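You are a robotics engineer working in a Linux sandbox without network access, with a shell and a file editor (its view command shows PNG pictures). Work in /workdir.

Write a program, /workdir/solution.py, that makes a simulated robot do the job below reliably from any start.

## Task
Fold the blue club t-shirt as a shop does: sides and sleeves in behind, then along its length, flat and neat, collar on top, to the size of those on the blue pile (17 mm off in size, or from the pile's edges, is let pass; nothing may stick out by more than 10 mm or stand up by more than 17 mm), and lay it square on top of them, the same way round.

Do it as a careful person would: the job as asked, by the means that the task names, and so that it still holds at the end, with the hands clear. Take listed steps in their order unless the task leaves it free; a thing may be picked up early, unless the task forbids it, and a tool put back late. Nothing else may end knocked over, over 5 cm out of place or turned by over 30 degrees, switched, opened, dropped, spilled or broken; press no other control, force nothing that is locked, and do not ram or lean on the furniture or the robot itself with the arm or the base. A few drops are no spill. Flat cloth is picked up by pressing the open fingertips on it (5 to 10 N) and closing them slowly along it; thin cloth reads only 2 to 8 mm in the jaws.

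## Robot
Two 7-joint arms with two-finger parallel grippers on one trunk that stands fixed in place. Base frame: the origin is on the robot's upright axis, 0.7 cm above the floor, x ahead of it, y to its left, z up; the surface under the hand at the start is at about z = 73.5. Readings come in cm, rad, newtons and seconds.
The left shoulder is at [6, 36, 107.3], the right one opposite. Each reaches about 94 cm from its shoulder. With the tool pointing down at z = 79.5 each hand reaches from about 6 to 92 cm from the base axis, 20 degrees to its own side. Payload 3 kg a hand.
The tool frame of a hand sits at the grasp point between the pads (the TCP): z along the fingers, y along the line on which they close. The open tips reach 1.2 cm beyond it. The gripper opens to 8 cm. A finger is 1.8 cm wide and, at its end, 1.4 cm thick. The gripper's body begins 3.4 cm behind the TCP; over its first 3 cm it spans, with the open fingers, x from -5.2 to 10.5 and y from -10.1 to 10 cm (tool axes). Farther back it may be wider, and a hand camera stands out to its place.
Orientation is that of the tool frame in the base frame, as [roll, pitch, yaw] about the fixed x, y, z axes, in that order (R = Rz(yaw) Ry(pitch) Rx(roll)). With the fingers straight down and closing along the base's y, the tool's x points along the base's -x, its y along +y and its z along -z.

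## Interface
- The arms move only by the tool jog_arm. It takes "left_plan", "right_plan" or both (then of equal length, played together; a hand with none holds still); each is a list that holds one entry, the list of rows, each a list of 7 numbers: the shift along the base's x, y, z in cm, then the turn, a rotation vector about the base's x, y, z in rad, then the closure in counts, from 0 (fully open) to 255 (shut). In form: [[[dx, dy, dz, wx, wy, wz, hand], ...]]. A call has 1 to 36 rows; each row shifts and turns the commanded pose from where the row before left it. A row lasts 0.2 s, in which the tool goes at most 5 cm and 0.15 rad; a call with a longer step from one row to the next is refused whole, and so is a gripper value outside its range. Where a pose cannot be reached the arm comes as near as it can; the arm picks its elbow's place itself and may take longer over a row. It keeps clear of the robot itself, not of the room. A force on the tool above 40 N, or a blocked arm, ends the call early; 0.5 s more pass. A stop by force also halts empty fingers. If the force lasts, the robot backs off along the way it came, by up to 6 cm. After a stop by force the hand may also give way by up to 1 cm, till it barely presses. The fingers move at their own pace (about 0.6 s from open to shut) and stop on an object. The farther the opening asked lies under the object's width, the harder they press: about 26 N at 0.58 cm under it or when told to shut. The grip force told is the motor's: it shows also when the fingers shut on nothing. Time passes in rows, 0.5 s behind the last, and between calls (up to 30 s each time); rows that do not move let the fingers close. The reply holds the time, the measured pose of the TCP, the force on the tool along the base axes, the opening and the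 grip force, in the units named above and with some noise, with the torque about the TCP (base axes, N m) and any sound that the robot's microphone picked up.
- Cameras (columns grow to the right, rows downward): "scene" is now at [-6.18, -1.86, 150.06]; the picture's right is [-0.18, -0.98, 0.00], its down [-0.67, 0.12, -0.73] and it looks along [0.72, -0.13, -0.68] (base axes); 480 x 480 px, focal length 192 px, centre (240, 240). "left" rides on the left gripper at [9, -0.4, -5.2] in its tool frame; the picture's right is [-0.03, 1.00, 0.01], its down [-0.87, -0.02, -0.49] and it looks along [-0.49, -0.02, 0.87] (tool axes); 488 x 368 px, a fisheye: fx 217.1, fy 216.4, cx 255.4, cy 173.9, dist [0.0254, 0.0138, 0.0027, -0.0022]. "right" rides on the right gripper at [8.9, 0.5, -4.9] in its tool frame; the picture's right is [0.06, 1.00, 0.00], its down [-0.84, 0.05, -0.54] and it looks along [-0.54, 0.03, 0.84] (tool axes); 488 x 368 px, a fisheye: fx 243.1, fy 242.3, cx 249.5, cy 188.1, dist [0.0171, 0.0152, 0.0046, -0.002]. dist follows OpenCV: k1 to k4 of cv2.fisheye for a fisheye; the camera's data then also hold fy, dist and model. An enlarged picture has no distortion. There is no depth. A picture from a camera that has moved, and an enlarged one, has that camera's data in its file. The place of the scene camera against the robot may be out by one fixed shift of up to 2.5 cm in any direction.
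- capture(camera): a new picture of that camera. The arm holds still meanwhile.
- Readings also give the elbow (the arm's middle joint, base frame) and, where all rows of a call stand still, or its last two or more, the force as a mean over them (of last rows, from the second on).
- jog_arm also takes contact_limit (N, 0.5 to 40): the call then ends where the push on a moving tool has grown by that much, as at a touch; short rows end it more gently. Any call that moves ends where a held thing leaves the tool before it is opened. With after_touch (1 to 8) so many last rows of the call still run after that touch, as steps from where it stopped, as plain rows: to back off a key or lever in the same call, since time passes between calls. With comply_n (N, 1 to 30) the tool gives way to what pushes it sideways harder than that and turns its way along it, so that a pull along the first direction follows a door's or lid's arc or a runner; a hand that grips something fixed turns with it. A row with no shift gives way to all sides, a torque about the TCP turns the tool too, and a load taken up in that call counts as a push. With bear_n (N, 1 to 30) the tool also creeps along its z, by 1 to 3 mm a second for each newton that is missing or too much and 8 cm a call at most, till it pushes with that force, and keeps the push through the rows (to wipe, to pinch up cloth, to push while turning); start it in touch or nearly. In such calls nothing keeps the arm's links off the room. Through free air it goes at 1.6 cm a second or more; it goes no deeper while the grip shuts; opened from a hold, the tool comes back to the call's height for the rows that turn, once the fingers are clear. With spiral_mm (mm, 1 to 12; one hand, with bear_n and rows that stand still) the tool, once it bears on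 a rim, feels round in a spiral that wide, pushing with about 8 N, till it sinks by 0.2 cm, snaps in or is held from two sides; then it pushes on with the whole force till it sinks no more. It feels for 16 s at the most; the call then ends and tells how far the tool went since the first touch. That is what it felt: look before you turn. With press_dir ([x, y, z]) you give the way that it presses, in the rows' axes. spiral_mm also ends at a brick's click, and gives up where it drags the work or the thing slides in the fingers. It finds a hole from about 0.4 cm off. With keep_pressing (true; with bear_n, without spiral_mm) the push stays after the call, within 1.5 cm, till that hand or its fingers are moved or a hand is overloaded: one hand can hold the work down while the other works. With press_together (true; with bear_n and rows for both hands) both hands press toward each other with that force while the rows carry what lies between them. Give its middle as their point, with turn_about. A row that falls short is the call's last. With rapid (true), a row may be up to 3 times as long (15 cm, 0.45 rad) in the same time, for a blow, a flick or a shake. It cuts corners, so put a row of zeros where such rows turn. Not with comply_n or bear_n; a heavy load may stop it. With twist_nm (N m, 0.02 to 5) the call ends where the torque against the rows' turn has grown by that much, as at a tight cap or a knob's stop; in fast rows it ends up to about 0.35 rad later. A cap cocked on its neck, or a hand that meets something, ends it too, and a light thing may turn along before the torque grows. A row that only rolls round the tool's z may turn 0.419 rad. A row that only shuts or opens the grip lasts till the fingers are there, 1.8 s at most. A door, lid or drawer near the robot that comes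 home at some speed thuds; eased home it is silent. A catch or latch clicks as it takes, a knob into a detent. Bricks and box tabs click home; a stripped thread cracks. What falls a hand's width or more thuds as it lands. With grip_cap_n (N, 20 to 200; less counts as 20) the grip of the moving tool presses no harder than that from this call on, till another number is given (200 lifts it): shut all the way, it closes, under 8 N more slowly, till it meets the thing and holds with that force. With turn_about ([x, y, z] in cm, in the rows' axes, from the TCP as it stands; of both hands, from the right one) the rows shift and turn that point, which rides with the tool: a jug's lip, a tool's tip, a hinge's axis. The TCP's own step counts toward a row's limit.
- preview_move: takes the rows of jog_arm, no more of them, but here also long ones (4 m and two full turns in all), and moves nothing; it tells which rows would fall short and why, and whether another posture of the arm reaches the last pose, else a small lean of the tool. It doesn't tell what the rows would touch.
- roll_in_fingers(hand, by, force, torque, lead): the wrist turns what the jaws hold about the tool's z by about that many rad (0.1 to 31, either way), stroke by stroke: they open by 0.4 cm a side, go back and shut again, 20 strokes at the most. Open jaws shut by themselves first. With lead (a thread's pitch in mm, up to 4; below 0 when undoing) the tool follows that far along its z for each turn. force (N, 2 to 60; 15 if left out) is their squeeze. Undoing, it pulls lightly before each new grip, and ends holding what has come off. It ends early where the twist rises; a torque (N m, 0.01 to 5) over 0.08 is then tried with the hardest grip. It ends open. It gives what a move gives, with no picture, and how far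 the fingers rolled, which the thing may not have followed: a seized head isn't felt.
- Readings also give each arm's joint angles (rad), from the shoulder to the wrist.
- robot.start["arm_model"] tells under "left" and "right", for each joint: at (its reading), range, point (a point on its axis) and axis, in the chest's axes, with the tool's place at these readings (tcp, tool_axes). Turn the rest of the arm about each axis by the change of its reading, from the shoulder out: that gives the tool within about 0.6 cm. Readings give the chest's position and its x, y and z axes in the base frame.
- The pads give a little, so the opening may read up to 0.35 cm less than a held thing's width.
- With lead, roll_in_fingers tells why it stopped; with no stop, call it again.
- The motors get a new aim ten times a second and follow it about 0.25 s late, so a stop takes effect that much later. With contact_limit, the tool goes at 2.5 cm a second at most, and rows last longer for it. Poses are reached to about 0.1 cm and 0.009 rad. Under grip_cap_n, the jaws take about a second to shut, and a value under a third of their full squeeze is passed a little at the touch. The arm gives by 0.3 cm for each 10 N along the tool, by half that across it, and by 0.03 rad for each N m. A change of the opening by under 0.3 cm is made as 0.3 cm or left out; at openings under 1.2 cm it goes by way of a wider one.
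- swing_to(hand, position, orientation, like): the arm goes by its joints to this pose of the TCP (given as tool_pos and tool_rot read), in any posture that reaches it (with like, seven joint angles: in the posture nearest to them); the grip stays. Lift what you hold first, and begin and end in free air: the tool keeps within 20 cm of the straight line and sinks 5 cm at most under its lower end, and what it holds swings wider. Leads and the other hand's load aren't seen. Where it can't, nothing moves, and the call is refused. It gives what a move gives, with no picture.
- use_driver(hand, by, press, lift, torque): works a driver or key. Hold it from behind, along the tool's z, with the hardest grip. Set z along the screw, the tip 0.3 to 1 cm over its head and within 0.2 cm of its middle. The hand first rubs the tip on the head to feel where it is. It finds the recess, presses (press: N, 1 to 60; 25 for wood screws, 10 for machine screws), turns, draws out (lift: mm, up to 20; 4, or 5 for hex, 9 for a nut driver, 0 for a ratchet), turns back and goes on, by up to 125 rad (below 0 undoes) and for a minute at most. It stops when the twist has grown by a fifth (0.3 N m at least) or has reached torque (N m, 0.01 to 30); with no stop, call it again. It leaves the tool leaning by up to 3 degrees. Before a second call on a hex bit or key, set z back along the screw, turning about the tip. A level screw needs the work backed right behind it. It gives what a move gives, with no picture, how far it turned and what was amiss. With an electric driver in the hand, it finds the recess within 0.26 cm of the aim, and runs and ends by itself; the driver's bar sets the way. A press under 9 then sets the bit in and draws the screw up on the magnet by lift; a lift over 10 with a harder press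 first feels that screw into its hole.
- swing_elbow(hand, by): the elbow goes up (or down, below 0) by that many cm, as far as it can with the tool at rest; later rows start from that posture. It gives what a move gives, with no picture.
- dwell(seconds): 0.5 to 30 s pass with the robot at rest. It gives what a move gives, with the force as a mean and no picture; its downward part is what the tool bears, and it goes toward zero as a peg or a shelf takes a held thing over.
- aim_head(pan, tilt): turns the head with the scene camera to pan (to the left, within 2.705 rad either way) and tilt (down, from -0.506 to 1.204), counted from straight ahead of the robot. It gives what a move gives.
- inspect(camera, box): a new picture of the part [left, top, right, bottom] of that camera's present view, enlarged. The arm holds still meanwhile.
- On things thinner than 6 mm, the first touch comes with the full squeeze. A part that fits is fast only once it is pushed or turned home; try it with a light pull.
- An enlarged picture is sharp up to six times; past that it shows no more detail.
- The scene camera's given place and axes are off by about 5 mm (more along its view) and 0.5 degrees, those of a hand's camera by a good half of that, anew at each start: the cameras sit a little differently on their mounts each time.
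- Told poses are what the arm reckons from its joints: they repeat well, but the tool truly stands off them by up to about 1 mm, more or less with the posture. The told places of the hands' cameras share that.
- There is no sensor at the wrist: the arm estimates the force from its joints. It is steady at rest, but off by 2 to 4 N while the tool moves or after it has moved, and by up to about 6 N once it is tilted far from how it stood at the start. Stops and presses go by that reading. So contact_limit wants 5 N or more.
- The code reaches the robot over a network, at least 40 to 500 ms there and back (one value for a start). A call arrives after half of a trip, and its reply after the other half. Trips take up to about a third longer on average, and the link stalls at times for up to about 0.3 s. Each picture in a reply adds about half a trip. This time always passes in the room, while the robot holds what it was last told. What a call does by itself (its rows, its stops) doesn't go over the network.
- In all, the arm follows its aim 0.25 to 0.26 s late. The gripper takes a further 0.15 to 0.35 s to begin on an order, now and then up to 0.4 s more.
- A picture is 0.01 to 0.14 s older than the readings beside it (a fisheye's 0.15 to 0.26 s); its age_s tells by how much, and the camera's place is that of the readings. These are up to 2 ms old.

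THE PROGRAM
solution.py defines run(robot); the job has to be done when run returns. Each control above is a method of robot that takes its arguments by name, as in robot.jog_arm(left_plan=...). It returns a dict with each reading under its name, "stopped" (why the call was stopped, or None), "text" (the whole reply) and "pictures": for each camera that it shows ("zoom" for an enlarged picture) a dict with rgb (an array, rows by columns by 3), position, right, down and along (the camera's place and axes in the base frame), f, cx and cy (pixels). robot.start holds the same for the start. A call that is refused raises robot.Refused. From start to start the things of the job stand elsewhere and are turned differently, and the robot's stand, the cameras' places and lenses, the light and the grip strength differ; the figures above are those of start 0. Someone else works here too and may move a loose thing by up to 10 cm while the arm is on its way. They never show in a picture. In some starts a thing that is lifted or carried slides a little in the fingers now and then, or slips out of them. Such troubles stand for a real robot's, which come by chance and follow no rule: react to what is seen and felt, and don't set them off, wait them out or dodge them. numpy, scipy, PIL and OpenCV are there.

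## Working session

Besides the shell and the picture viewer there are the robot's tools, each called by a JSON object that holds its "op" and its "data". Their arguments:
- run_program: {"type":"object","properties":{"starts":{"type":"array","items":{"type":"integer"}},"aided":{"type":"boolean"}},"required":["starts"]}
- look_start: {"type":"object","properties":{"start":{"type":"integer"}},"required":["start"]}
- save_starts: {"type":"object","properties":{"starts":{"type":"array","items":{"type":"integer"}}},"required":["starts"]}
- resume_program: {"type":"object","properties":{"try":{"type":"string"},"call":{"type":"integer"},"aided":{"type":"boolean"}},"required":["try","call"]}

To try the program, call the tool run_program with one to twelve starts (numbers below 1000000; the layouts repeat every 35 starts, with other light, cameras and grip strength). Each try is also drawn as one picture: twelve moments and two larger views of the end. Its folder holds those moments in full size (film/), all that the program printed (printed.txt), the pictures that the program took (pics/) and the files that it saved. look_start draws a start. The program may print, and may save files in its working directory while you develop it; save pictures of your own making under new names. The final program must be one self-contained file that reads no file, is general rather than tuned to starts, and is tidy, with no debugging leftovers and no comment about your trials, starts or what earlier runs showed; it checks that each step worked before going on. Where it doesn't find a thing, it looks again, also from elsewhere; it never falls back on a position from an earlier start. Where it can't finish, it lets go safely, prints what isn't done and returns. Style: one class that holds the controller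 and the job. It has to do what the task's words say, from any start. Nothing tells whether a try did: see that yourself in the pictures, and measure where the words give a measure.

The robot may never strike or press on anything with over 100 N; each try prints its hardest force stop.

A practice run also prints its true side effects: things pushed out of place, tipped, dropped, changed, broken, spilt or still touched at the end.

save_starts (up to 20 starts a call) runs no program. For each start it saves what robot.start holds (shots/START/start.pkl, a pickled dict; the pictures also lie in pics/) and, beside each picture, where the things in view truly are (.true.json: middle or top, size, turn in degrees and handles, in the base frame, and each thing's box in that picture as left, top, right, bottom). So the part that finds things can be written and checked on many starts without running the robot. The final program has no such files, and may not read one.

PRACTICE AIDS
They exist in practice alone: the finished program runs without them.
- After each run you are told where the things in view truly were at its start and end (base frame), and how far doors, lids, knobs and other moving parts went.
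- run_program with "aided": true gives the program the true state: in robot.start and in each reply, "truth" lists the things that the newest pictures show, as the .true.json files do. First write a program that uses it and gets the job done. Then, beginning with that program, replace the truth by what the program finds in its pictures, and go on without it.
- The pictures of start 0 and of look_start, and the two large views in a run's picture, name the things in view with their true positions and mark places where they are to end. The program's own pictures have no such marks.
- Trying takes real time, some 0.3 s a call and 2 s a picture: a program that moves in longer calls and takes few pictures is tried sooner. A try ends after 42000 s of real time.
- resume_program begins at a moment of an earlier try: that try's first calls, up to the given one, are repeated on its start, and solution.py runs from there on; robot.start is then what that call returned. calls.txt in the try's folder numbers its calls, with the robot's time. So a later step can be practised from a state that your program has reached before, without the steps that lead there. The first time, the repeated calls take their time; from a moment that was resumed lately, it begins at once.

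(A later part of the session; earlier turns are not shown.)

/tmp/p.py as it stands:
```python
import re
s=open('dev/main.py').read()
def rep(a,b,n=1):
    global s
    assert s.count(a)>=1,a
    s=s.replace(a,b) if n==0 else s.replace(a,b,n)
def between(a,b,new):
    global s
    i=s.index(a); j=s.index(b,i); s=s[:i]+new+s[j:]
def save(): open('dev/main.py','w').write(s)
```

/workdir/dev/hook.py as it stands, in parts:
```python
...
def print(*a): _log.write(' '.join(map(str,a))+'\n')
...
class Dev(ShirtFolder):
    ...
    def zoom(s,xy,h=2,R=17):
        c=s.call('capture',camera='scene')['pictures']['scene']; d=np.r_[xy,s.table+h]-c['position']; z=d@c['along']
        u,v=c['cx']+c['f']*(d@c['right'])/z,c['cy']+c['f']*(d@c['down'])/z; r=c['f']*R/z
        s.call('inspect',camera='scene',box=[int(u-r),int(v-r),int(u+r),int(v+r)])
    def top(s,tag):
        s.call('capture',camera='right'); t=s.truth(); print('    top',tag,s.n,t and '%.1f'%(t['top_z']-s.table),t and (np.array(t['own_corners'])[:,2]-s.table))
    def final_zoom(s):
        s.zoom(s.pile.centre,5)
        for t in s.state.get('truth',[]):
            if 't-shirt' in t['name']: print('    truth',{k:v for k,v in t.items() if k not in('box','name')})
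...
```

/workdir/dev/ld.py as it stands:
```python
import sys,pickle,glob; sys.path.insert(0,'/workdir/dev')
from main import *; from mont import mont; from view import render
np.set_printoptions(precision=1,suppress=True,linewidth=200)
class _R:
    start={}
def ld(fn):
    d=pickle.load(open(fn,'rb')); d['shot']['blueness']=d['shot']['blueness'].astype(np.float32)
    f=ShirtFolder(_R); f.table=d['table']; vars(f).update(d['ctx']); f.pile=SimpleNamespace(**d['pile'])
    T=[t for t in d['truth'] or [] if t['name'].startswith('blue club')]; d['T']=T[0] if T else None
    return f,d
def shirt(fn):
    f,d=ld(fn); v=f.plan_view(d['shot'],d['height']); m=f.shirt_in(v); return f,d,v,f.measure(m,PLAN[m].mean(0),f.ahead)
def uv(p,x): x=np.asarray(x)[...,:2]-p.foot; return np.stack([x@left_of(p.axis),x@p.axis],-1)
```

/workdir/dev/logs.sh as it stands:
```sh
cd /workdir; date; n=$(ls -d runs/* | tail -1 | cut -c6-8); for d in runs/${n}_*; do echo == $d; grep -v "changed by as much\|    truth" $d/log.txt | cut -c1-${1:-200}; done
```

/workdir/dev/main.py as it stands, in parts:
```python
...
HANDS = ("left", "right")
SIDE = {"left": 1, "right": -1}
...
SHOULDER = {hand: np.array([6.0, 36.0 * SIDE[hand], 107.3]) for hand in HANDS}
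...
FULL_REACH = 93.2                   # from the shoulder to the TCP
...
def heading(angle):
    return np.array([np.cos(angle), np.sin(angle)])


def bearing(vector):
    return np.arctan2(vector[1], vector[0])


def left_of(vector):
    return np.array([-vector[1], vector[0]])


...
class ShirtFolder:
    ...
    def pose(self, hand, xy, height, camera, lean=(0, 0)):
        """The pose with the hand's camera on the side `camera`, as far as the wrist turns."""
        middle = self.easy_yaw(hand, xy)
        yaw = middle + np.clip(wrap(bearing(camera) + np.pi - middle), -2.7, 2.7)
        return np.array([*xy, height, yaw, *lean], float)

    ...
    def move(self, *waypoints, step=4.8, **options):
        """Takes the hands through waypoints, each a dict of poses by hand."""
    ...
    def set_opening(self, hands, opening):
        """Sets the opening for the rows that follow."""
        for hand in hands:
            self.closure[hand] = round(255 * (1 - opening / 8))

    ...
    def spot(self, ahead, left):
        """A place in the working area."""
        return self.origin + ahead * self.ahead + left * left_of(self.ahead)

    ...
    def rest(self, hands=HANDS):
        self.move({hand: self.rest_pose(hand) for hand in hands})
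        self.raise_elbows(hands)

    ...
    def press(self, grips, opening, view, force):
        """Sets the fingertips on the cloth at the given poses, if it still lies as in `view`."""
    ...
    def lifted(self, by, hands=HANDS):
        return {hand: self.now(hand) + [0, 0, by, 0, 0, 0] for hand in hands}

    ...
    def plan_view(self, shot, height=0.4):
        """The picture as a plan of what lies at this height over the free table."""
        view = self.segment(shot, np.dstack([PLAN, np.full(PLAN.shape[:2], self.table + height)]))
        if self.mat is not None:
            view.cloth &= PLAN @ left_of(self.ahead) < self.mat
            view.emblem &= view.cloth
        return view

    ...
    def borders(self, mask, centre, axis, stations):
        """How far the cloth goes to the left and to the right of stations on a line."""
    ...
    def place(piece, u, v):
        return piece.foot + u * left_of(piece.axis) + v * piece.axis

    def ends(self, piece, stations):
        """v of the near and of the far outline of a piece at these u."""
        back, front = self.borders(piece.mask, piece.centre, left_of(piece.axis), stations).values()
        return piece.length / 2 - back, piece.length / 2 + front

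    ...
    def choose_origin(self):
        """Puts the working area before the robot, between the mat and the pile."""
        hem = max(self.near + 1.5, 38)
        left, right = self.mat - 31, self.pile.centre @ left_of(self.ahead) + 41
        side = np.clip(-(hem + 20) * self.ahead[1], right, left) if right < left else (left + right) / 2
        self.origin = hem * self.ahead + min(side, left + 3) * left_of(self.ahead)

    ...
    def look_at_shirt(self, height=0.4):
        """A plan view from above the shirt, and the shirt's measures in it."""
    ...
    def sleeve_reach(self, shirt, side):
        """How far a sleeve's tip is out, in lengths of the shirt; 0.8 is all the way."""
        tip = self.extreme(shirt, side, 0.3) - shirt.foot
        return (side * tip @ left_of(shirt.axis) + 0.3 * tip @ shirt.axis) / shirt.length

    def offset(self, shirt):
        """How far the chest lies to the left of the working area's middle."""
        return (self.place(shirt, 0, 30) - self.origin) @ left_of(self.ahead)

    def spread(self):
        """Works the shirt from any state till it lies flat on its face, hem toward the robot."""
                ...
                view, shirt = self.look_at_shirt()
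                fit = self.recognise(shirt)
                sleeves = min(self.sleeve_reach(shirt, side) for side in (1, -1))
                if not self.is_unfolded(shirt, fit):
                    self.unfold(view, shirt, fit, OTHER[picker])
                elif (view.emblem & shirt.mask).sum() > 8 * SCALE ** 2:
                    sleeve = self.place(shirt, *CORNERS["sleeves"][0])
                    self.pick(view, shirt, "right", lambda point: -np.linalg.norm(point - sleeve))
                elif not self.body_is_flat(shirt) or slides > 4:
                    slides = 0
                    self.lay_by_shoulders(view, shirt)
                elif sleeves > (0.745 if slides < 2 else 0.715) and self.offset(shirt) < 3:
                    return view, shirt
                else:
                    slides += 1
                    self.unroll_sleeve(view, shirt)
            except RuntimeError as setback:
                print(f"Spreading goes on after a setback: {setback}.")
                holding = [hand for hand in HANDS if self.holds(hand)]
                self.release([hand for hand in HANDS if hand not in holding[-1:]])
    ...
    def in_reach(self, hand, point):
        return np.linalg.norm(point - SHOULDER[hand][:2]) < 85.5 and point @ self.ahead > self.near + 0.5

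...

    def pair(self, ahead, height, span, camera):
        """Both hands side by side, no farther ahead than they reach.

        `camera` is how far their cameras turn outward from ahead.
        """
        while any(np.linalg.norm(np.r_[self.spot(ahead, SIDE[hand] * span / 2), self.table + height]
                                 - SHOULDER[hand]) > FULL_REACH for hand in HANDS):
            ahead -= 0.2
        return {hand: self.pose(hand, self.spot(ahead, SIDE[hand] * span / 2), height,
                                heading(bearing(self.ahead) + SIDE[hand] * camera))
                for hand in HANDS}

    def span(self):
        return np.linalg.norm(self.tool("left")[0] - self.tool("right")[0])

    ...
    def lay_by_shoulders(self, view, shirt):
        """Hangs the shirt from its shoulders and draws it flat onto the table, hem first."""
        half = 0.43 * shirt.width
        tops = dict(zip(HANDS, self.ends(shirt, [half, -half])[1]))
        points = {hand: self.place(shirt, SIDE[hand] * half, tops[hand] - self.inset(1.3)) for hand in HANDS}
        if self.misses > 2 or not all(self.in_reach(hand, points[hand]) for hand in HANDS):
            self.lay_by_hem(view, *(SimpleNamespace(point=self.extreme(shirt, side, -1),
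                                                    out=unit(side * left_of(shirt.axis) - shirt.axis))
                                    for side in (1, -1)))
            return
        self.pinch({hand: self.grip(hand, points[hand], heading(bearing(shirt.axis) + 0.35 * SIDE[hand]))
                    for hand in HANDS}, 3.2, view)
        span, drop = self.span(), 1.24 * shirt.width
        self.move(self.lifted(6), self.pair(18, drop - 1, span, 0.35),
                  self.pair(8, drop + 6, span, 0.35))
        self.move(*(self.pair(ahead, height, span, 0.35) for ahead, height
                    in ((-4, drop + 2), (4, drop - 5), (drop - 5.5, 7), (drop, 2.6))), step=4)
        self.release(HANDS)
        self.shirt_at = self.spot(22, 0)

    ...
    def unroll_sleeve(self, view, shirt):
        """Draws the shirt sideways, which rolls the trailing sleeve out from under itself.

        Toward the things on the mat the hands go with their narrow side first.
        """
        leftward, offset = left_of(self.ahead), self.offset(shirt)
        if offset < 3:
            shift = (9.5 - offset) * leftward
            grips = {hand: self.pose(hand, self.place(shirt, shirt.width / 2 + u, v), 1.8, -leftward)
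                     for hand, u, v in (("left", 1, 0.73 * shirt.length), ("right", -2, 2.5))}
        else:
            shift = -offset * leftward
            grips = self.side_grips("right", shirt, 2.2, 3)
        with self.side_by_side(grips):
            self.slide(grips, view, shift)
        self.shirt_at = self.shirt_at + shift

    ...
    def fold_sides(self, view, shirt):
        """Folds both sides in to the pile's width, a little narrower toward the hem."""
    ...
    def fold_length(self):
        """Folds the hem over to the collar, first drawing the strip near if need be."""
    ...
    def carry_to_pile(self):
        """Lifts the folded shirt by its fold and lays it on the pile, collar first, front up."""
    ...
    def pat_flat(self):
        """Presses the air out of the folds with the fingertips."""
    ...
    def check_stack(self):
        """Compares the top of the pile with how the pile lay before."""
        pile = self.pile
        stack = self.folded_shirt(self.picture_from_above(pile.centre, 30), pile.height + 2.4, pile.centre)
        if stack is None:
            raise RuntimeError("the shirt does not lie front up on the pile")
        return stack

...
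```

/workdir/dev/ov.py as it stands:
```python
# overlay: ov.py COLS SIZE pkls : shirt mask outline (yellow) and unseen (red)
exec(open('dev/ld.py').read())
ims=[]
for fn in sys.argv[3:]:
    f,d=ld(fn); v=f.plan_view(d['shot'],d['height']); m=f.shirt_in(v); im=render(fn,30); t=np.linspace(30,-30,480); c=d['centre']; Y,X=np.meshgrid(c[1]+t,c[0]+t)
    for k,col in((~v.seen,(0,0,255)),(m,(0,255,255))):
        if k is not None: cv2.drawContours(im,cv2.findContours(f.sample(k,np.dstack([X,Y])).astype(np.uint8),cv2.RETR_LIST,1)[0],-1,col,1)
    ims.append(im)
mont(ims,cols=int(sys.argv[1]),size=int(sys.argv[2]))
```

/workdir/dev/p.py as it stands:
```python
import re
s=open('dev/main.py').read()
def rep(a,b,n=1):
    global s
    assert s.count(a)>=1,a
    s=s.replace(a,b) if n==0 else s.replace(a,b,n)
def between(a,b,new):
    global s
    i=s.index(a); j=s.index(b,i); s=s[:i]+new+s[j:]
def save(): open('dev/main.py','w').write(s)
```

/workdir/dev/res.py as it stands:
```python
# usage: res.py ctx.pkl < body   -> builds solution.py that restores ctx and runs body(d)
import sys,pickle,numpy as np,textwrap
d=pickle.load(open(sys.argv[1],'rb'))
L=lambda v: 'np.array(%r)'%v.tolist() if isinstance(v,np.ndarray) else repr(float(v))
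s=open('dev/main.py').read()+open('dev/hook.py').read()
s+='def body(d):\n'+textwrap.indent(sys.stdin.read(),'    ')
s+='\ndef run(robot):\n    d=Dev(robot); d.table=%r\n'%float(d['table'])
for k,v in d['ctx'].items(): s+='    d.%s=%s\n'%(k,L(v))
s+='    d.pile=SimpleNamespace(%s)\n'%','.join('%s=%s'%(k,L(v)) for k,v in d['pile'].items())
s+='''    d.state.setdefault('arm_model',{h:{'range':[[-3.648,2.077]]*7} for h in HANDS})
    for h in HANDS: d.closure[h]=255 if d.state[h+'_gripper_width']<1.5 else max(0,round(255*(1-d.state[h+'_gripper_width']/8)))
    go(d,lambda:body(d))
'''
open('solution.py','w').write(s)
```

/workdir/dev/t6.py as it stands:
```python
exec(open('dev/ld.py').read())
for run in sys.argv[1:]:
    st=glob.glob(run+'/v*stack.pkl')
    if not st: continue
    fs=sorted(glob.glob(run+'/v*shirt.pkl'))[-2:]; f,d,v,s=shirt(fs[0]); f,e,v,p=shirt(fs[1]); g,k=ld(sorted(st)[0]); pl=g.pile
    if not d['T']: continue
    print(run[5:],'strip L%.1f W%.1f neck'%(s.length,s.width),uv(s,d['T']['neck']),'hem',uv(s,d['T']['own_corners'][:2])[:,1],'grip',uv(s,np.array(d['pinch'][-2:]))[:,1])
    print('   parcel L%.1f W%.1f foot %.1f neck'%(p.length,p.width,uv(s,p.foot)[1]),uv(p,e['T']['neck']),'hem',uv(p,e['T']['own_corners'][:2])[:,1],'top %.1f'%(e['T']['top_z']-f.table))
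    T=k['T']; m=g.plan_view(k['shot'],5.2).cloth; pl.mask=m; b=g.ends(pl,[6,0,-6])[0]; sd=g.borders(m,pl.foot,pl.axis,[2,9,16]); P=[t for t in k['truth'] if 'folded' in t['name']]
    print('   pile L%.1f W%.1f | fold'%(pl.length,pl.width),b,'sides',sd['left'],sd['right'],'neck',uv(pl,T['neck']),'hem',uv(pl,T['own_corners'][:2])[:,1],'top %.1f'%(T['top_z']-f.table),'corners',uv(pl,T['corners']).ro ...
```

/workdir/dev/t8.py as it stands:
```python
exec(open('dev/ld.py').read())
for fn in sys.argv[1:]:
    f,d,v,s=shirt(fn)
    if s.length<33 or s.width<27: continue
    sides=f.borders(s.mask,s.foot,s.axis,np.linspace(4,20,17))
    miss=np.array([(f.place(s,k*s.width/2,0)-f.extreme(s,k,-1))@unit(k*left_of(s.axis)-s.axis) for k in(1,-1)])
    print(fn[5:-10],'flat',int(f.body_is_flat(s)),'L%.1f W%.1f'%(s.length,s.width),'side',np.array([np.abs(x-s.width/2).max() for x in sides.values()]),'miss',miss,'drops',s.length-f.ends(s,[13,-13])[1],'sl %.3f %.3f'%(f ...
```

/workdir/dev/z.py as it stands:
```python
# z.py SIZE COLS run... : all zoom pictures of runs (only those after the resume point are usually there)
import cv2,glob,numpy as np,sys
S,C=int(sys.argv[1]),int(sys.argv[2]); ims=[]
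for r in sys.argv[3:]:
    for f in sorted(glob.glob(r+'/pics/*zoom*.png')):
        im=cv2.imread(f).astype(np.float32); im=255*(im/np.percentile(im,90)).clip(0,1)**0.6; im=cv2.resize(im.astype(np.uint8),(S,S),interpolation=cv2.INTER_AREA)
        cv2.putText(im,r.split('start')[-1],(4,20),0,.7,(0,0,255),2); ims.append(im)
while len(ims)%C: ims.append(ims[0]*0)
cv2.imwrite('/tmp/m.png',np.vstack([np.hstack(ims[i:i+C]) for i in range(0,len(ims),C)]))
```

View /tmp/m.png

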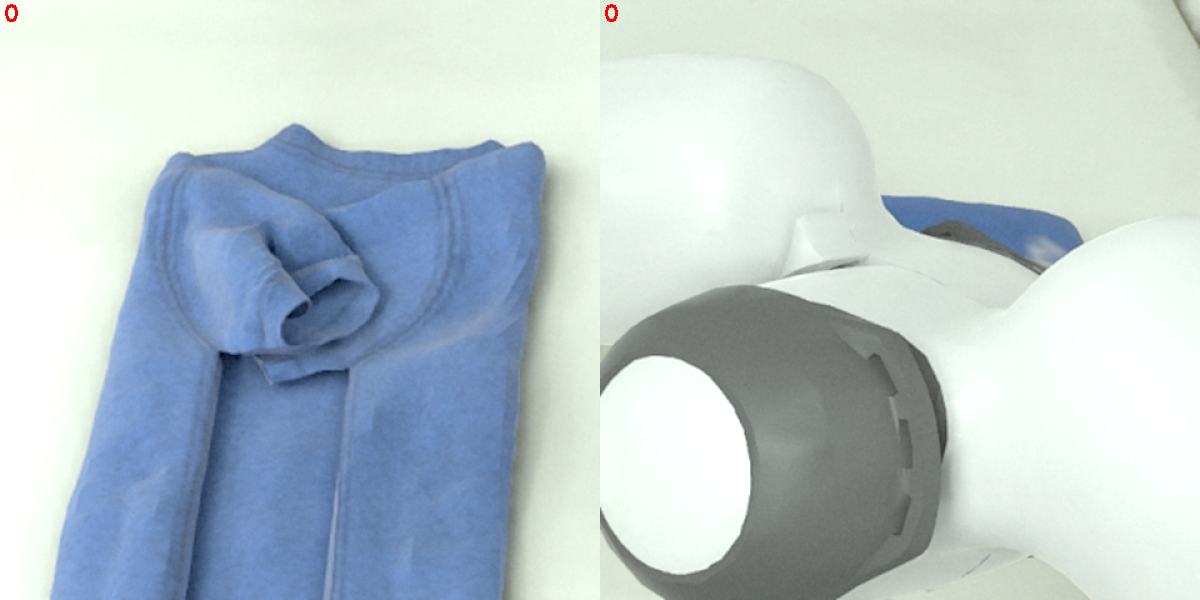

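```bash
cd /workdir
python3 dev/res.py runs/021_start0/v09_shirt.pkl <<'E'
v,p=d.look_at_shirt()
L=left_of(p.axis)
def zz(): d.rest(); d.zoom(d.place(p,17,31),1,12)
zz()
def at(u,v_,h): return {'left':d.pose('left',d.place(p,u,v_),h,-L)}
for strokes,h in ((((15,33,27,32.5),),1.75),(((15,29,26,27),(15,35,27,35)),1.75),(((15,31,27,33),),1.5)):
    g={'right':d.pose('right',d.place(p,-8,30),1.8,-L)}
    d.set_opening(['left'],2); d.move(at(15,32,14))
    d.press(g,4,None,6)
    for u0,v0,u1,v1 in strokes:
        d.move(at(u0,v0,6),at(u0,v0,2.6),at(u0,v0,h)); d.move(at((u0+u1)/2,(v0+v1)/2,h),step=1.5); print(d.state['left_force']); d.move(at(u1,v1,h),at(u1,v1,5),step=1.5)
    d.move(d.lifted(8)); zz()
    v,p=d.look_at_shirt()
d.fold_sides(v,p)
d.rest(); d.zoom(d.place(p,0,32),2,14)
d.fold_length()
v,p=d.look_at_shirt(1.2); d.rest(); d.zoom(p.centre)
d.carry_to_pile(); d.top('laid'); d.rest(); d.final_zoom(); d.pat_flat(); d.top('patted'); d.check_stack(); d.rest()
E
```

```text
(no output)
```

{"op": "resume_program", "data": {"try": "021_start0", "call": 89, "aided": true}}

```text
start 0: the program ran to its end; ended at 211 s after 3 calls; force stops 0; side effects: none; picture: runs/023_start0/film.png
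truly, at the start (base frame, cm): blue club t-shirt middle [64.9, -3.9, 76.1], its own corners (two of the hem, then the upper outer ends) [[66.6, -4.9, 73.6], [64.1, 1.3, 73.6], [62.5, 5.2, 74.0], [70.4, -12.2, 73.6]], the middle of its top edge [66.6, 7.4, 73.6], 24% lying open; folded club t-shirt middle [67.0, -35.3, 76.5]; red spare spool middle [56.7, 46.0, 75.4], turned -76.0 degrees; blue washer tub middle [45.9, 48.4, 75.5], turned -52.0 degrees; folded club t-shirt middle [67.6, -35.9, 74.5]; pink leader spool middle [64.5, 49.7, 75.4], turned -142.0 degrees; orange bearing carton middle [48.3, 54.2, 75.6], turned -121.0 degrees; purple wax stick middle [63.4, 57.4, 76.3], turned -141.0 degrees; yellow grease jar middle [55.5, 59.2, 75.5], turned -88.0 degrees
truly, at the end (base frame, cm): blue club t-shirt middle [65.7, 4.8, 73.9], its own corners (two of the hem, then the upper outer ends) [[42.9, -11.0, 73.8], [43.1, 20.4, 74.5], [74.2, 24.7, 73.6], [76.1, -19.8, 74.3]], the middle of its top edge [85.0, 4.4, 73.7], 98% lying open; red spare spool middle [56.7, 46.0, 75.4], turned -76.0 degrees; pink leader spool middle [64.5, 49.7, 75.4], turned -142.0 degrees; blue washer tub middle [45.9, 48.4, 75.5], turned -52.0 degrees; purple wax stick middle [63.4, 57.4, 76.3], turned -141.0 degrees; orange bearing carton middle [48.3, 54.2, 75.6], turned -121.0 degrees; yellow grease jar middle [55.5, 59.2, 75.5], turned -88.0 degrees; amber oil dropper middle [69.9, 57.5, 77.7], turned -110.0 degrees; green cleaner bottle middle [81.6, 49.6, 78.1], turned -148.0 degrees; white swab tube middle [75.9, 58.5, 77.1], turned -51.0 degrees
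```

```bash
cd /workdir && sh dev/logs.sh 200; python3 dev/z.py 400 4 runs/023_start0; python3 dev/t6.py runs/023*
```

```text
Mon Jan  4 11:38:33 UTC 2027
== runs/023_start0
Traceback (most recent call last):
  File "solution.py", line 1142, in go
    try: f()
         ~^^
  File "solution.py", line 1180, in <lambda>
    go(d,lambda:body(d))
                ~~~~^^^
  File "solution.py", line 1150, in body
    v,p=d.look_at_shirt()
        ~~~~~~~~~~~~~~~^^
  File "solution.py", line 1088, in look_at_shirt
    v,p=super().look_at_shirt(height); s.keep('shirt',height,s.shirt_at); t=s.truth()
        ~~~~~~~~~~~~~~~~~~~~~^^^^^^^^
  File "solution.py", line 575, in look_at_shirt
    shot = self.picture_from_above(self.shirt_at - 3.5 * self.ahead)
  File "solution.py", line 351, in picture_from_above
    self.move(goal)
    ~~~~~~~~~^^^^^^
  File "solution.py", line 173, in move
    raise RuntimeError("the cloth slipped out of the fingers")
RuntimeError: the cloth slipped out of the fingers

end n1 t210 real1
```

View /tmp/m.png

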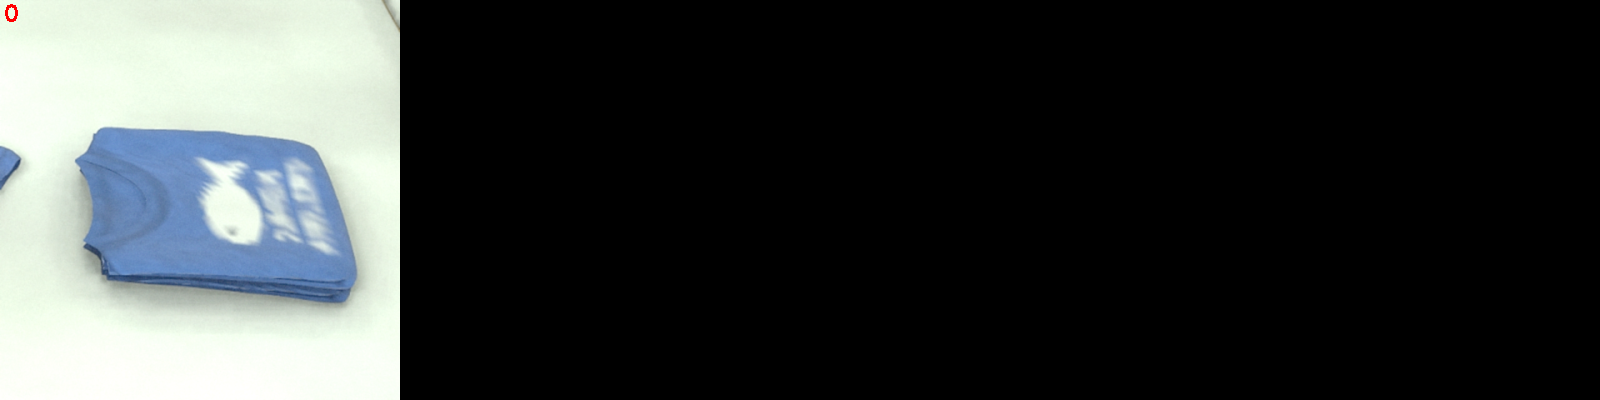

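```bash
cd /workdir && sed -i "s/255 if d.state\[h+'_gripper_width'\]<1.5 else/255 if d.state[h+'_gripper_force']>5 else/" dev/res.py solution.py; grep -n "gripper_force" solution.py
```

```text
1179:    for h in HANDS: d.closure[h]=255 if d.state[h+'_gripper_force']>5 else max(0,round(255*(1-d.state[h+'_gripper_width']/8)))
```

{"op": "resume_program", "data": {"try": "021_start0", "call": 89, "aided": true}}

```text
start 0: the program ran to its end; ended at 247 s after 21 calls; force stops 0; side effects: none; picture: runs/024_start0/film.png
truly, at the start (base frame, cm): blue club t-shirt middle [64.9, -3.9, 76.1], its own corners (two of the hem, then the upper outer ends) [[66.6, -4.9, 73.6], [64.1, 1.3, 73.6], [62.5, 5.2, 74.0], [70.4, -12.2, 73.6]], the middle of its top edge [66.6, 7.4, 73.6], 24% lying open; folded club t-shirt middle [67.0, -35.3, 76.5]; red spare spool middle [56.7, 46.0, 75.4], turned -76.0 degrees; blue washer tub middle [45.9, 48.4, 75.5], turned -52.0 degrees; folded club t-shirt middle [67.6, -35.9, 74.5]; pink leader spool middle [64.5, 49.7, 75.4], turned -142.0 degrees; orange bearing carton middle [48.3, 54.2, 75.6], turned -121.0 degrees; purple wax stick middle [63.4, 57.4, 76.3], turned -141.0 degrees; yellow grease jar middle [55.5, 59.2, 75.5], turned -88.0 degrees
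truly, at the end (base frame, cm): blue club t-shirt middle [65.6, 4.9, 73.8], its own corners (two of the hem, then the upper outer ends) [[42.9, -10.9, 73.8], [43.1, 20.4, 74.5], [74.1, 24.8, 73.6], [76.3, -19.7, 74.3]], the middle of its top edge [84.9, 4.7, 73.7], 98% lying open; green cleaner bottle middle [81.6, 49.6, 78.1], turned -148.0 degrees; pink leader spool middle [64.5, 49.7, 75.4], turned -142.0 degrees; red spare spool middle [56.7, 46.0, 75.4], turned -76.0 degrees; amber oil dropper middle [69.9, 57.5, 77.7], turned -110.0 degrees; white swab tube middle [75.9, 58.5, 77.1], turned -51.0 degrees; purple wax stick middle [63.4, 57.4, 76.3], turned -141.0 degrees; blue washer tub middle [45.9, 48.4, 75.5], turned -52.0 degrees
```

```bash
cd /workdir && sh dev/logs.sh 200; python3 dev/z.py 400 4 runs/024_start0; python3 dev/t6.py runs/024*
```

```text
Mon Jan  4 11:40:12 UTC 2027
== runs/024_start0
    look 2 c[65.1  5. ] a-0.4 L43.9 W32.4 area 1527 flat/sl 1 0.738 0.809 off -0.2 open 0.98 top 2.8
[1.2, 1.4, -0.3]
    look 17 c[65.3  5. ] a-0.3 L44.0 W32.4 area 1537 flat/sl 1 0.748 0.811 off -0.1 open 0.98 top 2.1
      > 19 jog_arm right hand out of reach, approached as far as the arm can: row 1 (row 1: the arm would meet the other arm; short by 2.7 cm and 0.122 rad)
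Traceback (most recent call last):
  File "solution.py", line 1142, in go
    try: f()
         ~^^
  File "solution.py", line 1180, in <lambda>
    go(d,lambda:body(d))
                ~~~~^^^
  File "solution.py", line 1158, in body
    d.press(g,4,None,6)
    ~~~~~~~^^^^^^^^^^^^
  File "solution.py", line 248, in press
    self.move(raised(9), raised(2), raised(0.7), raised(0))
    ~~~~~~~~~^^^^^^^^^^^^^^^^^^^^^^^^^^^^^^^^^^^^^^^^^^^^^^
  File "solution.py", line 171, in move
    stopped = self.play(rows, **options)
  File "solution.py", line 191, in play
    raise RuntimeError("a pose was out of reach")
RuntimeError: a pose was out of reach

end n19 t246 real61
```

View /tmp/m.png

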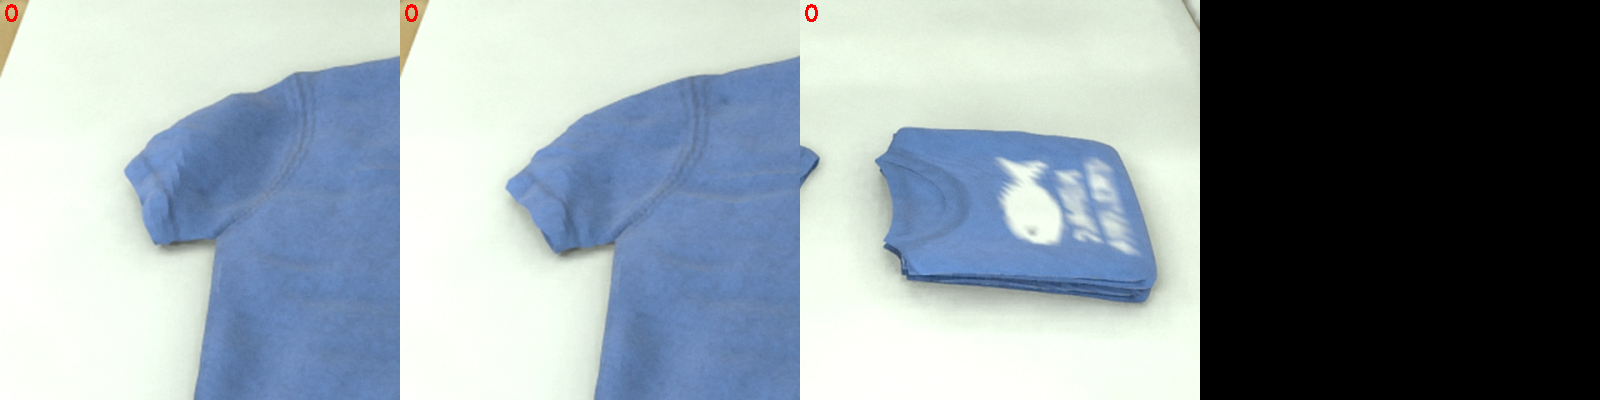

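```bash
cd /workdir && cat > dev/t9.py <<'E'
exec(open('dev/ld.py').read())
for fn in sys.argv[1:]:
    f,d,v,s=shirt(fn)
    if s.length<38 or s.width<27 or not d['T']: continue
    c=np.array(d['T']['own_corners'][2:]); c=np.c_[uv(s,c),c[:,2]-f.table]
    print(fn[5:-10],'off %5.1f'%f.offset(s),'sl %.3f %.3f'%(f.sleeve_reach(s,1),f.sleeve_reach(s,-1)),c[0],c[1],'grip',uv(s,np.array(d['pinch'][-2:])).round(1).tolist() if d['pinch'] else '')
E
python3 dev/t9.py runs/021_start{0,3,6,19}/v*shirt.pkl; python3 dev/view.py 4 380 runs/021_start19/v{08,09,10}*.pkl runs/021_start0/v07*.pkl
```

```text
021_start0/v06 off   0.4 sl 0.704 0.798 [16.7 29.7  0.1] [-23.4  32.3   1.2] grip [[13.8, 37.5], [-13.8, 37.0]]
021_start0/v07 off  -0.1 sl 0.646 0.688 [12.3 30.9  0.1] [-20.5  31.5   0.8] grip [[18.0, 27.9], [13.5, 2.8]]
021_start0/v08 off   8.2 sl 0.662 0.789 [12.9 30.5  0.1] [-23.3  33.8   1.3] grip [[-22.4, 32.8], [-13.8, 2.4]]
021_start0/v09 off   0.0 sl 0.734 0.807 [19.6 31.2  0.1] [-24.9  33.2   0.8] grip [[20.7, 30.7], [13.6, 2.4]]
021_start0/v10 off   8.3 sl 0.753 0.805 [20.8 31.1  0.1] [-24.6  34.    0.8] grip [[-24.2, 33.3], [-15.0, 1.3]]
021_start3/v05 off  -1.3 sl 0.692 0.667 [18.1 30.2  0.3] [-16.1  30.4   0.1] grip [[13.0, 37.7], [-13.0, 37.2]]
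021_start3/v06 off  -1.6 sl 0.698 0.663 [18.5 29.9  0.1] [-16.   30.5   0.1] grip [[13.0, 37.4], [-13.0, 36.6]]
021_start3/v07 off  -0.2 sl 0.666 0.639 [17.6 29.1  0.1] [-16.   30.9   0.1] grip [[16.4, 32.9], [12.3, 2.2]]
021_start3/v08 off   8.0 sl 0.699 0.777 [18.8 28.8  0.1] [-23.   32.6   0.9] grip [[-21.3, 32.0], [-12.9, 2.3]]
021_start3/v09 off  -0.5 sl 0.760 0.788 [22.9 31.   0.7] [-24.1  31.9   0.1] grip [[-23.0, 31.3], [-14.2, 1.2]]
021_start6/v05 off  -2.2 sl 0.729 0.708 [21.7 31.   0.2] [-17.   28.8   0.1] grip [[13.8, 38.0], [-13.8, 37.5]]
021_start6/v06 off  -0.6 sl 0.732 0.654 [21.  31.2  0.1] [-15.   30.4   0.1] grip [[20.4, 30.6], [13.7, 2.6]]
021_start6/v07 off   6.5 sl 0.738 0.739 [21.9 33.6 -0. ] [-21.   29.2   0.3] grip [[13.1, 39.2], [-13.1, 38.8]]
021_start6/v08 off  -0.3 sl 0.645 0.654 [14.4 30.5  0.1] [-16.1  30.4   0.1] grip [[13.8, 38.6], [-13.8, 38.5]]
021_start6/v09 off   0.1 sl 0.633 0.683 [13.4 31.1  0.1] [-16.9  31.1   0.1] grip [[15.4, 32.4], [13.7, 2.4]]
021_start6/v10 off   9.0 sl 0.640 0.786 [13.3 32.2  0.1] [-23.8  31.8   1.1] grip [[13.2, 39.9], [-13.2, 38.5]]
021_start6/v11 off   9.1 sl 0.634 0.786 [12.9 31.9  0.1] [-23.4  32.8   1.1] grip [[-22.5, 31.6], [-12.9, 2.8]]
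021_start6/v12 off  -0.5 sl 0.744 0.807 [21.6 32.7  0.3] [-24.9  33.5   0.4] grip [[20.2, 32.5], [13.7, 2.6]]
021_start6/v13 off   7.9 sl 0.710 0.805 [22.9 32.1  0.1] [-24.6  34.    0.4] grip [[14.1, 39.0], [-14.1, 38.7]]
021_start6/v14 off   8.2 sl 0.704 0.799 [22.7 32.7  0.1] [-24.5  33.9   0.4] grip [[-22.8, 32.5], [-14.0, 3.2]]
021_start6/v15 off  -0.7 sl 0.789 0.811 [23.6 33.8  0.3] [-25.1  33.5   0.4] grip [[-24.3, 32.4], [-15.0, 1.1]]
021_start19/v06 off   0.1 sl 0.699 0.688 [16.3 31.9  0.1] [-18.1  31.8   0.1] grip [[19.0, 31.8], [13.4, 2.1]]
021_start19/v07 off   8.4 sl 0.714 0.771 [17.2 31.6  0.1] [-24.4  33.4   0.7] grip [[14.0, 39.3], [-14.0, 39.1]]
021_start19/v08 off   0.2 sl 0.664 0.667 [14.1 30.8  0.6] [-17.7  30.6   0.1] grip [[18.6, 28.6], [13.7, 2.8]]
021_start19/v09 off   8.2 sl 0.682 0.774 [14.4 30.4  0.4] [-23.8  33.4   1.1] grip [[-21.7, 33.0], [-13.9, 3.9]]
021_start19/v10 off  -0.2 sl 0.751 0.802 [20.8 31.5  0.5] [-25.5  33.2   0.3] grip [[21.2, 31.2], [14.0, 2.4]]
021_start19/v11 off   8.3 sl 0.755 0.800 [21.9 31.3  0.1] [-25.2  33.9   0.4] grip [[14.2, 39.3], [-14.2, 39.5]]
021_start19/v12 off   0.0 sl 0.667 0.673 [14.7 31.8  0.1] [-16.8  32.    0.1] grip [[17.5, 32.8], [13.9, 2.8]]
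021_start19/v13 off   8.4 sl 0.682 0.765 [15.4 31.6  0.1] [-24.2  33.5   0.6] grip [[-21.4, 33.3], [-14.1, 4.0]]
021_start19/v14 off  -0.4 sl 0.767 0.795 [22.7 33.   0.4] [-25.4  33.1   0.3] grip [[-23.9, 32.7], [-15.1, 1.4]]
```

View /tmp/m.png

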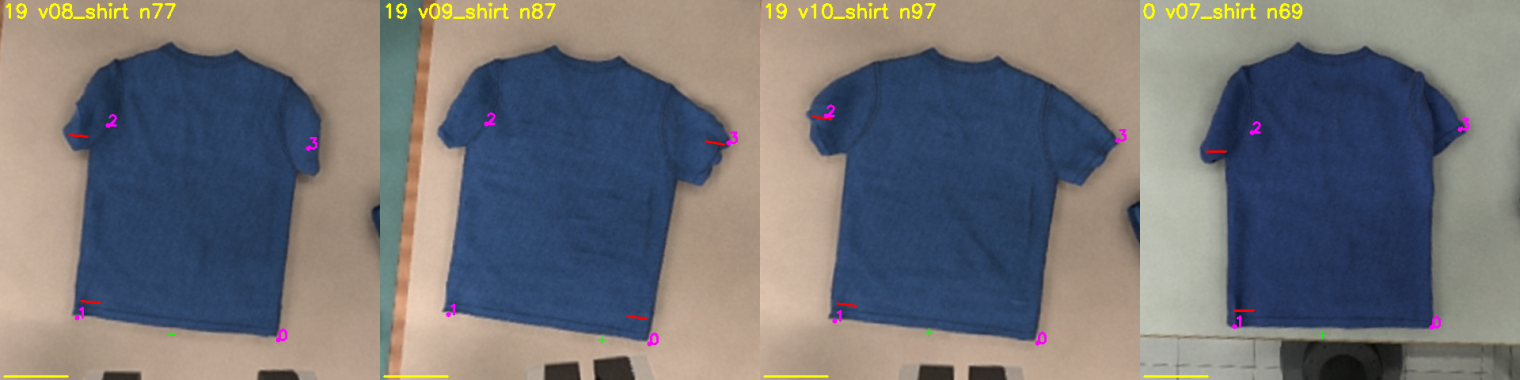

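```bash
cd /workdir && cat > /tmp/e.py <<'E'
exec(open('dev/p.py').read())
between("    def pair(","    def span(",'''    def pair(self, ahead, height, span, camera, left=0):
        """Both hands side by side, no farther ahead than they reach.

        `camera` is how far their cameras turn outward from ahead.
        """
        poses = {hand: self.pose(hand, self.spot(ahead, left + SIDE[hand] * span / 2), height,
                                 heading(bearing(self.ahead) + SIDE[hand] * camera)) for hand in HANDS}
        while any(np.linalg.norm(pose[:3] + [0, 0, self.table] - SHOULDER[hand]) > FULL_REACH
                  for hand, pose in poses.items()):
            for pose in poses.values():
                pose[:2] -= 0.2 * self.ahead
        return poses

''')
rep('''        self.move(self.lifted(6), self.pair(18, drop - 1, span, 0.35),
                  self.pair(8, drop + 6, span, 0.35))
        self.move(*(self.pair(ahead, height, span, 0.35) for ahead, height
''','''        left = 8 if self.in_reach("right", self.spot(drop, 8 - half)) else 0
        self.move(self.lifted(6), self.pair(18, drop - 1, span, 0.35),
                  self.pair(8, drop + 6, span, 0.35, left))
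        self.move(*(self.pair(ahead, height, span, 0.35, left) for ahead, height
''')
rep("slides > 4:","slides > 5:")
rep("(0.745 if slides < 2 else 0.715)","(0.78 if slides < 4 else 0.745)")
rep("shift = (9.5 - offset) * leftward","shift = (min(12, self.mat - 19 - self.origin @ leftward) - offset) * leftward")
rep("shift = -offset * leftward","shift = (-1 - offset) * leftward")
save()
E
python3 /tmp/e.py; python3 dev/res.py runs/021_start0/v09_shirt.pkl <<'E'
d.choose_origin()
v,p=d.spread()
d.fold_sides(v,p)
d.rest(); d.zoom(d.place(p,0,32),2,14)
d.fold_length()
v,p=d.look_at_shirt(1.2); d.rest(); d.zoom(p.centre)
d.carry_to_pile(); d.top('laid'); d.rest(); d.final_zoom(); d.pat_flat(); d.top('patted')
try: d.check_stack()
finally: d.rest()
E
cat > dev/t6.py <<'E'
exec(open('dev/ld.py').read())
for run in sys.argv[1:]:
    st=glob.glob(run+'/v*stack.pkl')
    if not st: continue
    A=[shirt(x) for x in sorted(glob.glob(run+'/v*shirt.pkl'))[-4:]]; g,k=ld(sorted(st)[-1]); pl=g.pile
    if not k['T']: continue
    print(run[5:],end=' ')
    for f,d,v,s in [a for a in A if a[3].length>35][-1:]:
        b=f.borders(s.mask,s.foot,s.axis,[3,20,37]); print('strip L%.1f W'%s.length,b['left']+b['right'],'neck',uv(s,d['T']['neck']),'top %.1f'%(d['T']['top_z']-f.table),end=' ')
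    for f,e,v,p in A[-1:]: print('parcel L%.1f W%.1f neck'%(p.length,p.width),uv(p,e['T']['neck']),'hem',uv(p,e['T']['own_corners'][:2])[:,1],'top %.1f'%(e['T']['top_z']-f.table),end='')
    T=k['T']; m=g.plan_view(k['shot'],5.2).cloth; pl.mask=m; b=g.ends(pl,[6,0,-6])[0]; sd=g.borders(m,pl.foot,pl.axis,[2,9,16]); P=[t for t in k['truth'] if 'folded' in t['name']]
    S=lambda c:sorted(uv(pl,c).round(1).tolist(),key=lambda q:(q[1]>9,q[0]))
    print('\n   pile L%.1f W%.1f | fold'%(pl.length,pl.width),b,'sides',sd['left'],sd['right'],'neck',uv(pl,T['neck']),'hem',uv(pl,T['own_corners'][:2])[:,1],'top %.1f'%(T['top_z']-g.table),'\n   corners',S(T['corners']),'pile',P and S(max(P,key=lambda t:t['top_z'])['corners']))
E
```

```text
(no output)
```

{"op": "resume_program", "data": {"try": "021_start0", "call": 89, "aided": true}}

```text
start 0: the program ran to its end; ended at 395 s after 95 calls; force stops 0; side effects: none; picture: runs/025_start0/film.png
truly, at the start (base frame, cm): blue club t-shirt middle [64.9, -3.9, 76.1], its own corners (two of the hem, then the upper outer ends) [[66.6, -4.9, 73.6], [64.1, 1.3, 73.6], [62.5, 5.2, 74.0], [70.4, -12.2, 73.6]], the middle of its top edge [66.6, 7.4, 73.6], 24% lying open; folded club t-shirt middle [67.0, -35.3, 76.5]; red spare spool middle [56.7, 46.0, 75.4], turned -76.0 degrees; blue washer tub middle [45.9, 48.4, 75.5], turned -52.0 degrees; folded club t-shirt middle [67.6, -35.9, 74.5]; pink leader spool middle [64.5, 49.7, 75.4], turned -142.0 degrees; orange bearing carton middle [48.3, 54.2, 75.6], turned -121.0 degrees; purple wax stick middle [63.4, 57.4, 76.3], turned -141.0 degrees; yellow grease jar middle [55.5, 59.2, 75.5], turned -88.0 degrees
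truly, at the end (base frame, cm): blue club t-shirt middle [67.7, -34.9, 78.6], its own corners (two of the hem, then the upper outer ends) [[60.9, -25.1, 77.4], [78.1, -27.0, 76.1], [64.9, -31.1, 78.6], [73.6, -31.3, 78.4]], the middle of its top edge [69.9, -25.8, 78.0], 30% lying open; red spare spool middle [56.7, 46.0, 75.4], turned -76.0 degrees; folded club t-shirt middle [67.0, -35.3, 76.3]; pink leader spool middle [64.5, 49.7, 75.4], turned -142.0 degrees; folded club t-shirt middle [67.6, -35.9, 74.4]; blue washer tub middle [45.9, 48.4, 75.5], turned -52.0 degrees; purple wax stick middle [63.4, 57.4, 76.3], turned -141.0 degrees; orange bearing carton middle [48.3, 54.2, 75.6], turned -121.0 degrees; yellow grease jar middle [55.5, 59.2, 75.5], turned -88.0 degrees; amber oil dropper middle [69.9, 57.5, 77.7], turned -110.0 degrees; green cleaner bottle middle [81.6, 49.6, 78.1], turned -148.0 degrees; white swab tube middle [75.9, 58.5, 77.1], turned -51.0 degrees
```

```bash
cd /workdir && sh dev/logs.sh 200; python3 dev/z.py 400 4 runs/025_start0; python3 dev/t6.py runs/025*
```

```text
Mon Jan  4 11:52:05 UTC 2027
== runs/025_start0
    look 2 c[65.1  5. ] a-0.4 L43.9 W32.4 area 1527 flat/sl 1 0.738 0.809 off -0.2 open 0.98 top 2.8
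    fit 0.94 axis -3 crease 24 hem 2 sleeves 2
unroll_sleeve n2 t210 real4
    slide 9 [ 0.4 12.2]
    look 12 c[65.  16.6] a-2.3 L44.3 W32.4 area 1534 flat/sl 1 0.719 0.804 off 11.2 open 0.98 top 2.3
    fit 0.95 axis -2 crease 24 hem 2 sleeves 1
unroll_sleeve n12 t237 real59
    slide 19 [ -0.4 -12.2]
    look 22 c[64.4  4.9] a-1.7 L44.3 W32.5 area 1555 flat/sl 1 0.800 0.806 off -0.5 open 0.99 top 2.1
    fit 0.94 axis -3 crease 24 hem 2 sleeves 2
fold_side n22 t258 real100 right
    pinch 28 diff 0.04 r [ 74.4 -19.8   1.4] lean0.00 F5 w0.24 l [43.2 -9.8  1.4] lean0.00 F8 w0.24 dt 8.2
    look 34 c[64.2  7.2] a-2.0 L44.1 W25.0 area 1162 flat/sl 0 0.716 0.573 off 1.8 open 0.75 top 2.4
fold_side n34 t285 real167 left
    pinch 40 diff 0.10 l [76.3 27.   1.4] lean0.00 F3 w0.24 r [43.8 19.1  1.5] lean0.01 F4 w0.27 dt 8.4
    look 46 c[63.7  4.5] a-1.4 L44.8 W18.8 area 820 flat/sl 0 0.477 0.502 off -0.9 open 0.52 top 3.0
fold_length n49 t318 real250
    look 51 c[63.7  4.8] a-1.6 L44.7 W18.6 area 820 flat/sl 0 0.483 0.500 off -0.5 open 0.52 top 3.0
    pinch 57 diff 0.06 l [42.8 12.1  1.8] lean0.30 F4 w0.27 r [41.6 -1.6  1.9] lean0.31 F6 w0.27 dt 5.6
    look 63 c[69.1  5. ] a-1.0 L21.7 W19.2 area 399 flat/sl 0 0.700 0.695 off 0.1 open 0.27 top 3.4
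carry_to_pile n66 t347 real342
    pile 68 c[ 67.2 -35.6] a84.5 L22.1 W18.5 h3.69 e[ 66.3 -37. ] ea84.5
    look 70 c[69.2  5.2] a-1.0 L21.5 W19.0 area 396 flat/sl 0 0.701 0.697 off 0.1 open 0.27 top 3.4
    pinch 75 diff 0.04 r [60.4  5.3  2. ] lean0.22 F1 w0.37 dt 8.8
    over: emblem moved [-0.9  0.3] hang [20.9 22.4 21.5]
    top laid 81 8.9 [3.9 2.8 5.8 5.2]
pat_flat n84 t377 real553
    top patted 90 8.2 [3.9 2.6 5.1 4.9]
check_stack n90 t390 real637
Traceback (most recent call last):
  File "solution.py", line 1144, in go
    try: f()
         ~^^
  File "solution.py", line 1173, in <lambda>
    go(d,lambda:body(d))
                ~~~~^^^
  File "solution.py", line 1159, in body
    try: d.check_stack()
         ~~~~~~~~~~~~~^^
  File "solution.py", line 1135, in f
    try: r=inner(s,*a,**k)
           ~~~~~^^^^^^^^^^
  File "solution.py", line 1014, in check_stack
    raise RuntimeError("the shirt does not lie front up on the pile")
RuntimeError: the shirt does not lie front up on the pile

end n93 t395 real641
025_start0 strip L44.7 W [17.8 18.9 19.2] neck [-1.  42.9] top 3.0 parcel L21.5 W19.1 neck [-0.2 19.6] hem [20.4 20.6] top 3.4
   pile L22.1 W18.5 | fold [ 0.7 -0.3  0.3] sides [ 8.8  9.9 10.9] [ 9.4 10.8 11.2] neck [-1.7 21.1] hem [20.9 20.6] top 8.2 
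   corners [[-8.9, 2.3], [8.6, 2.5], [-10.7, 20.9], [7.8, 21.8]] pile [[-6.9, -0.0], [7.1, 0.0], [-9.1, 20.3], [9.6, 20.3]]
```

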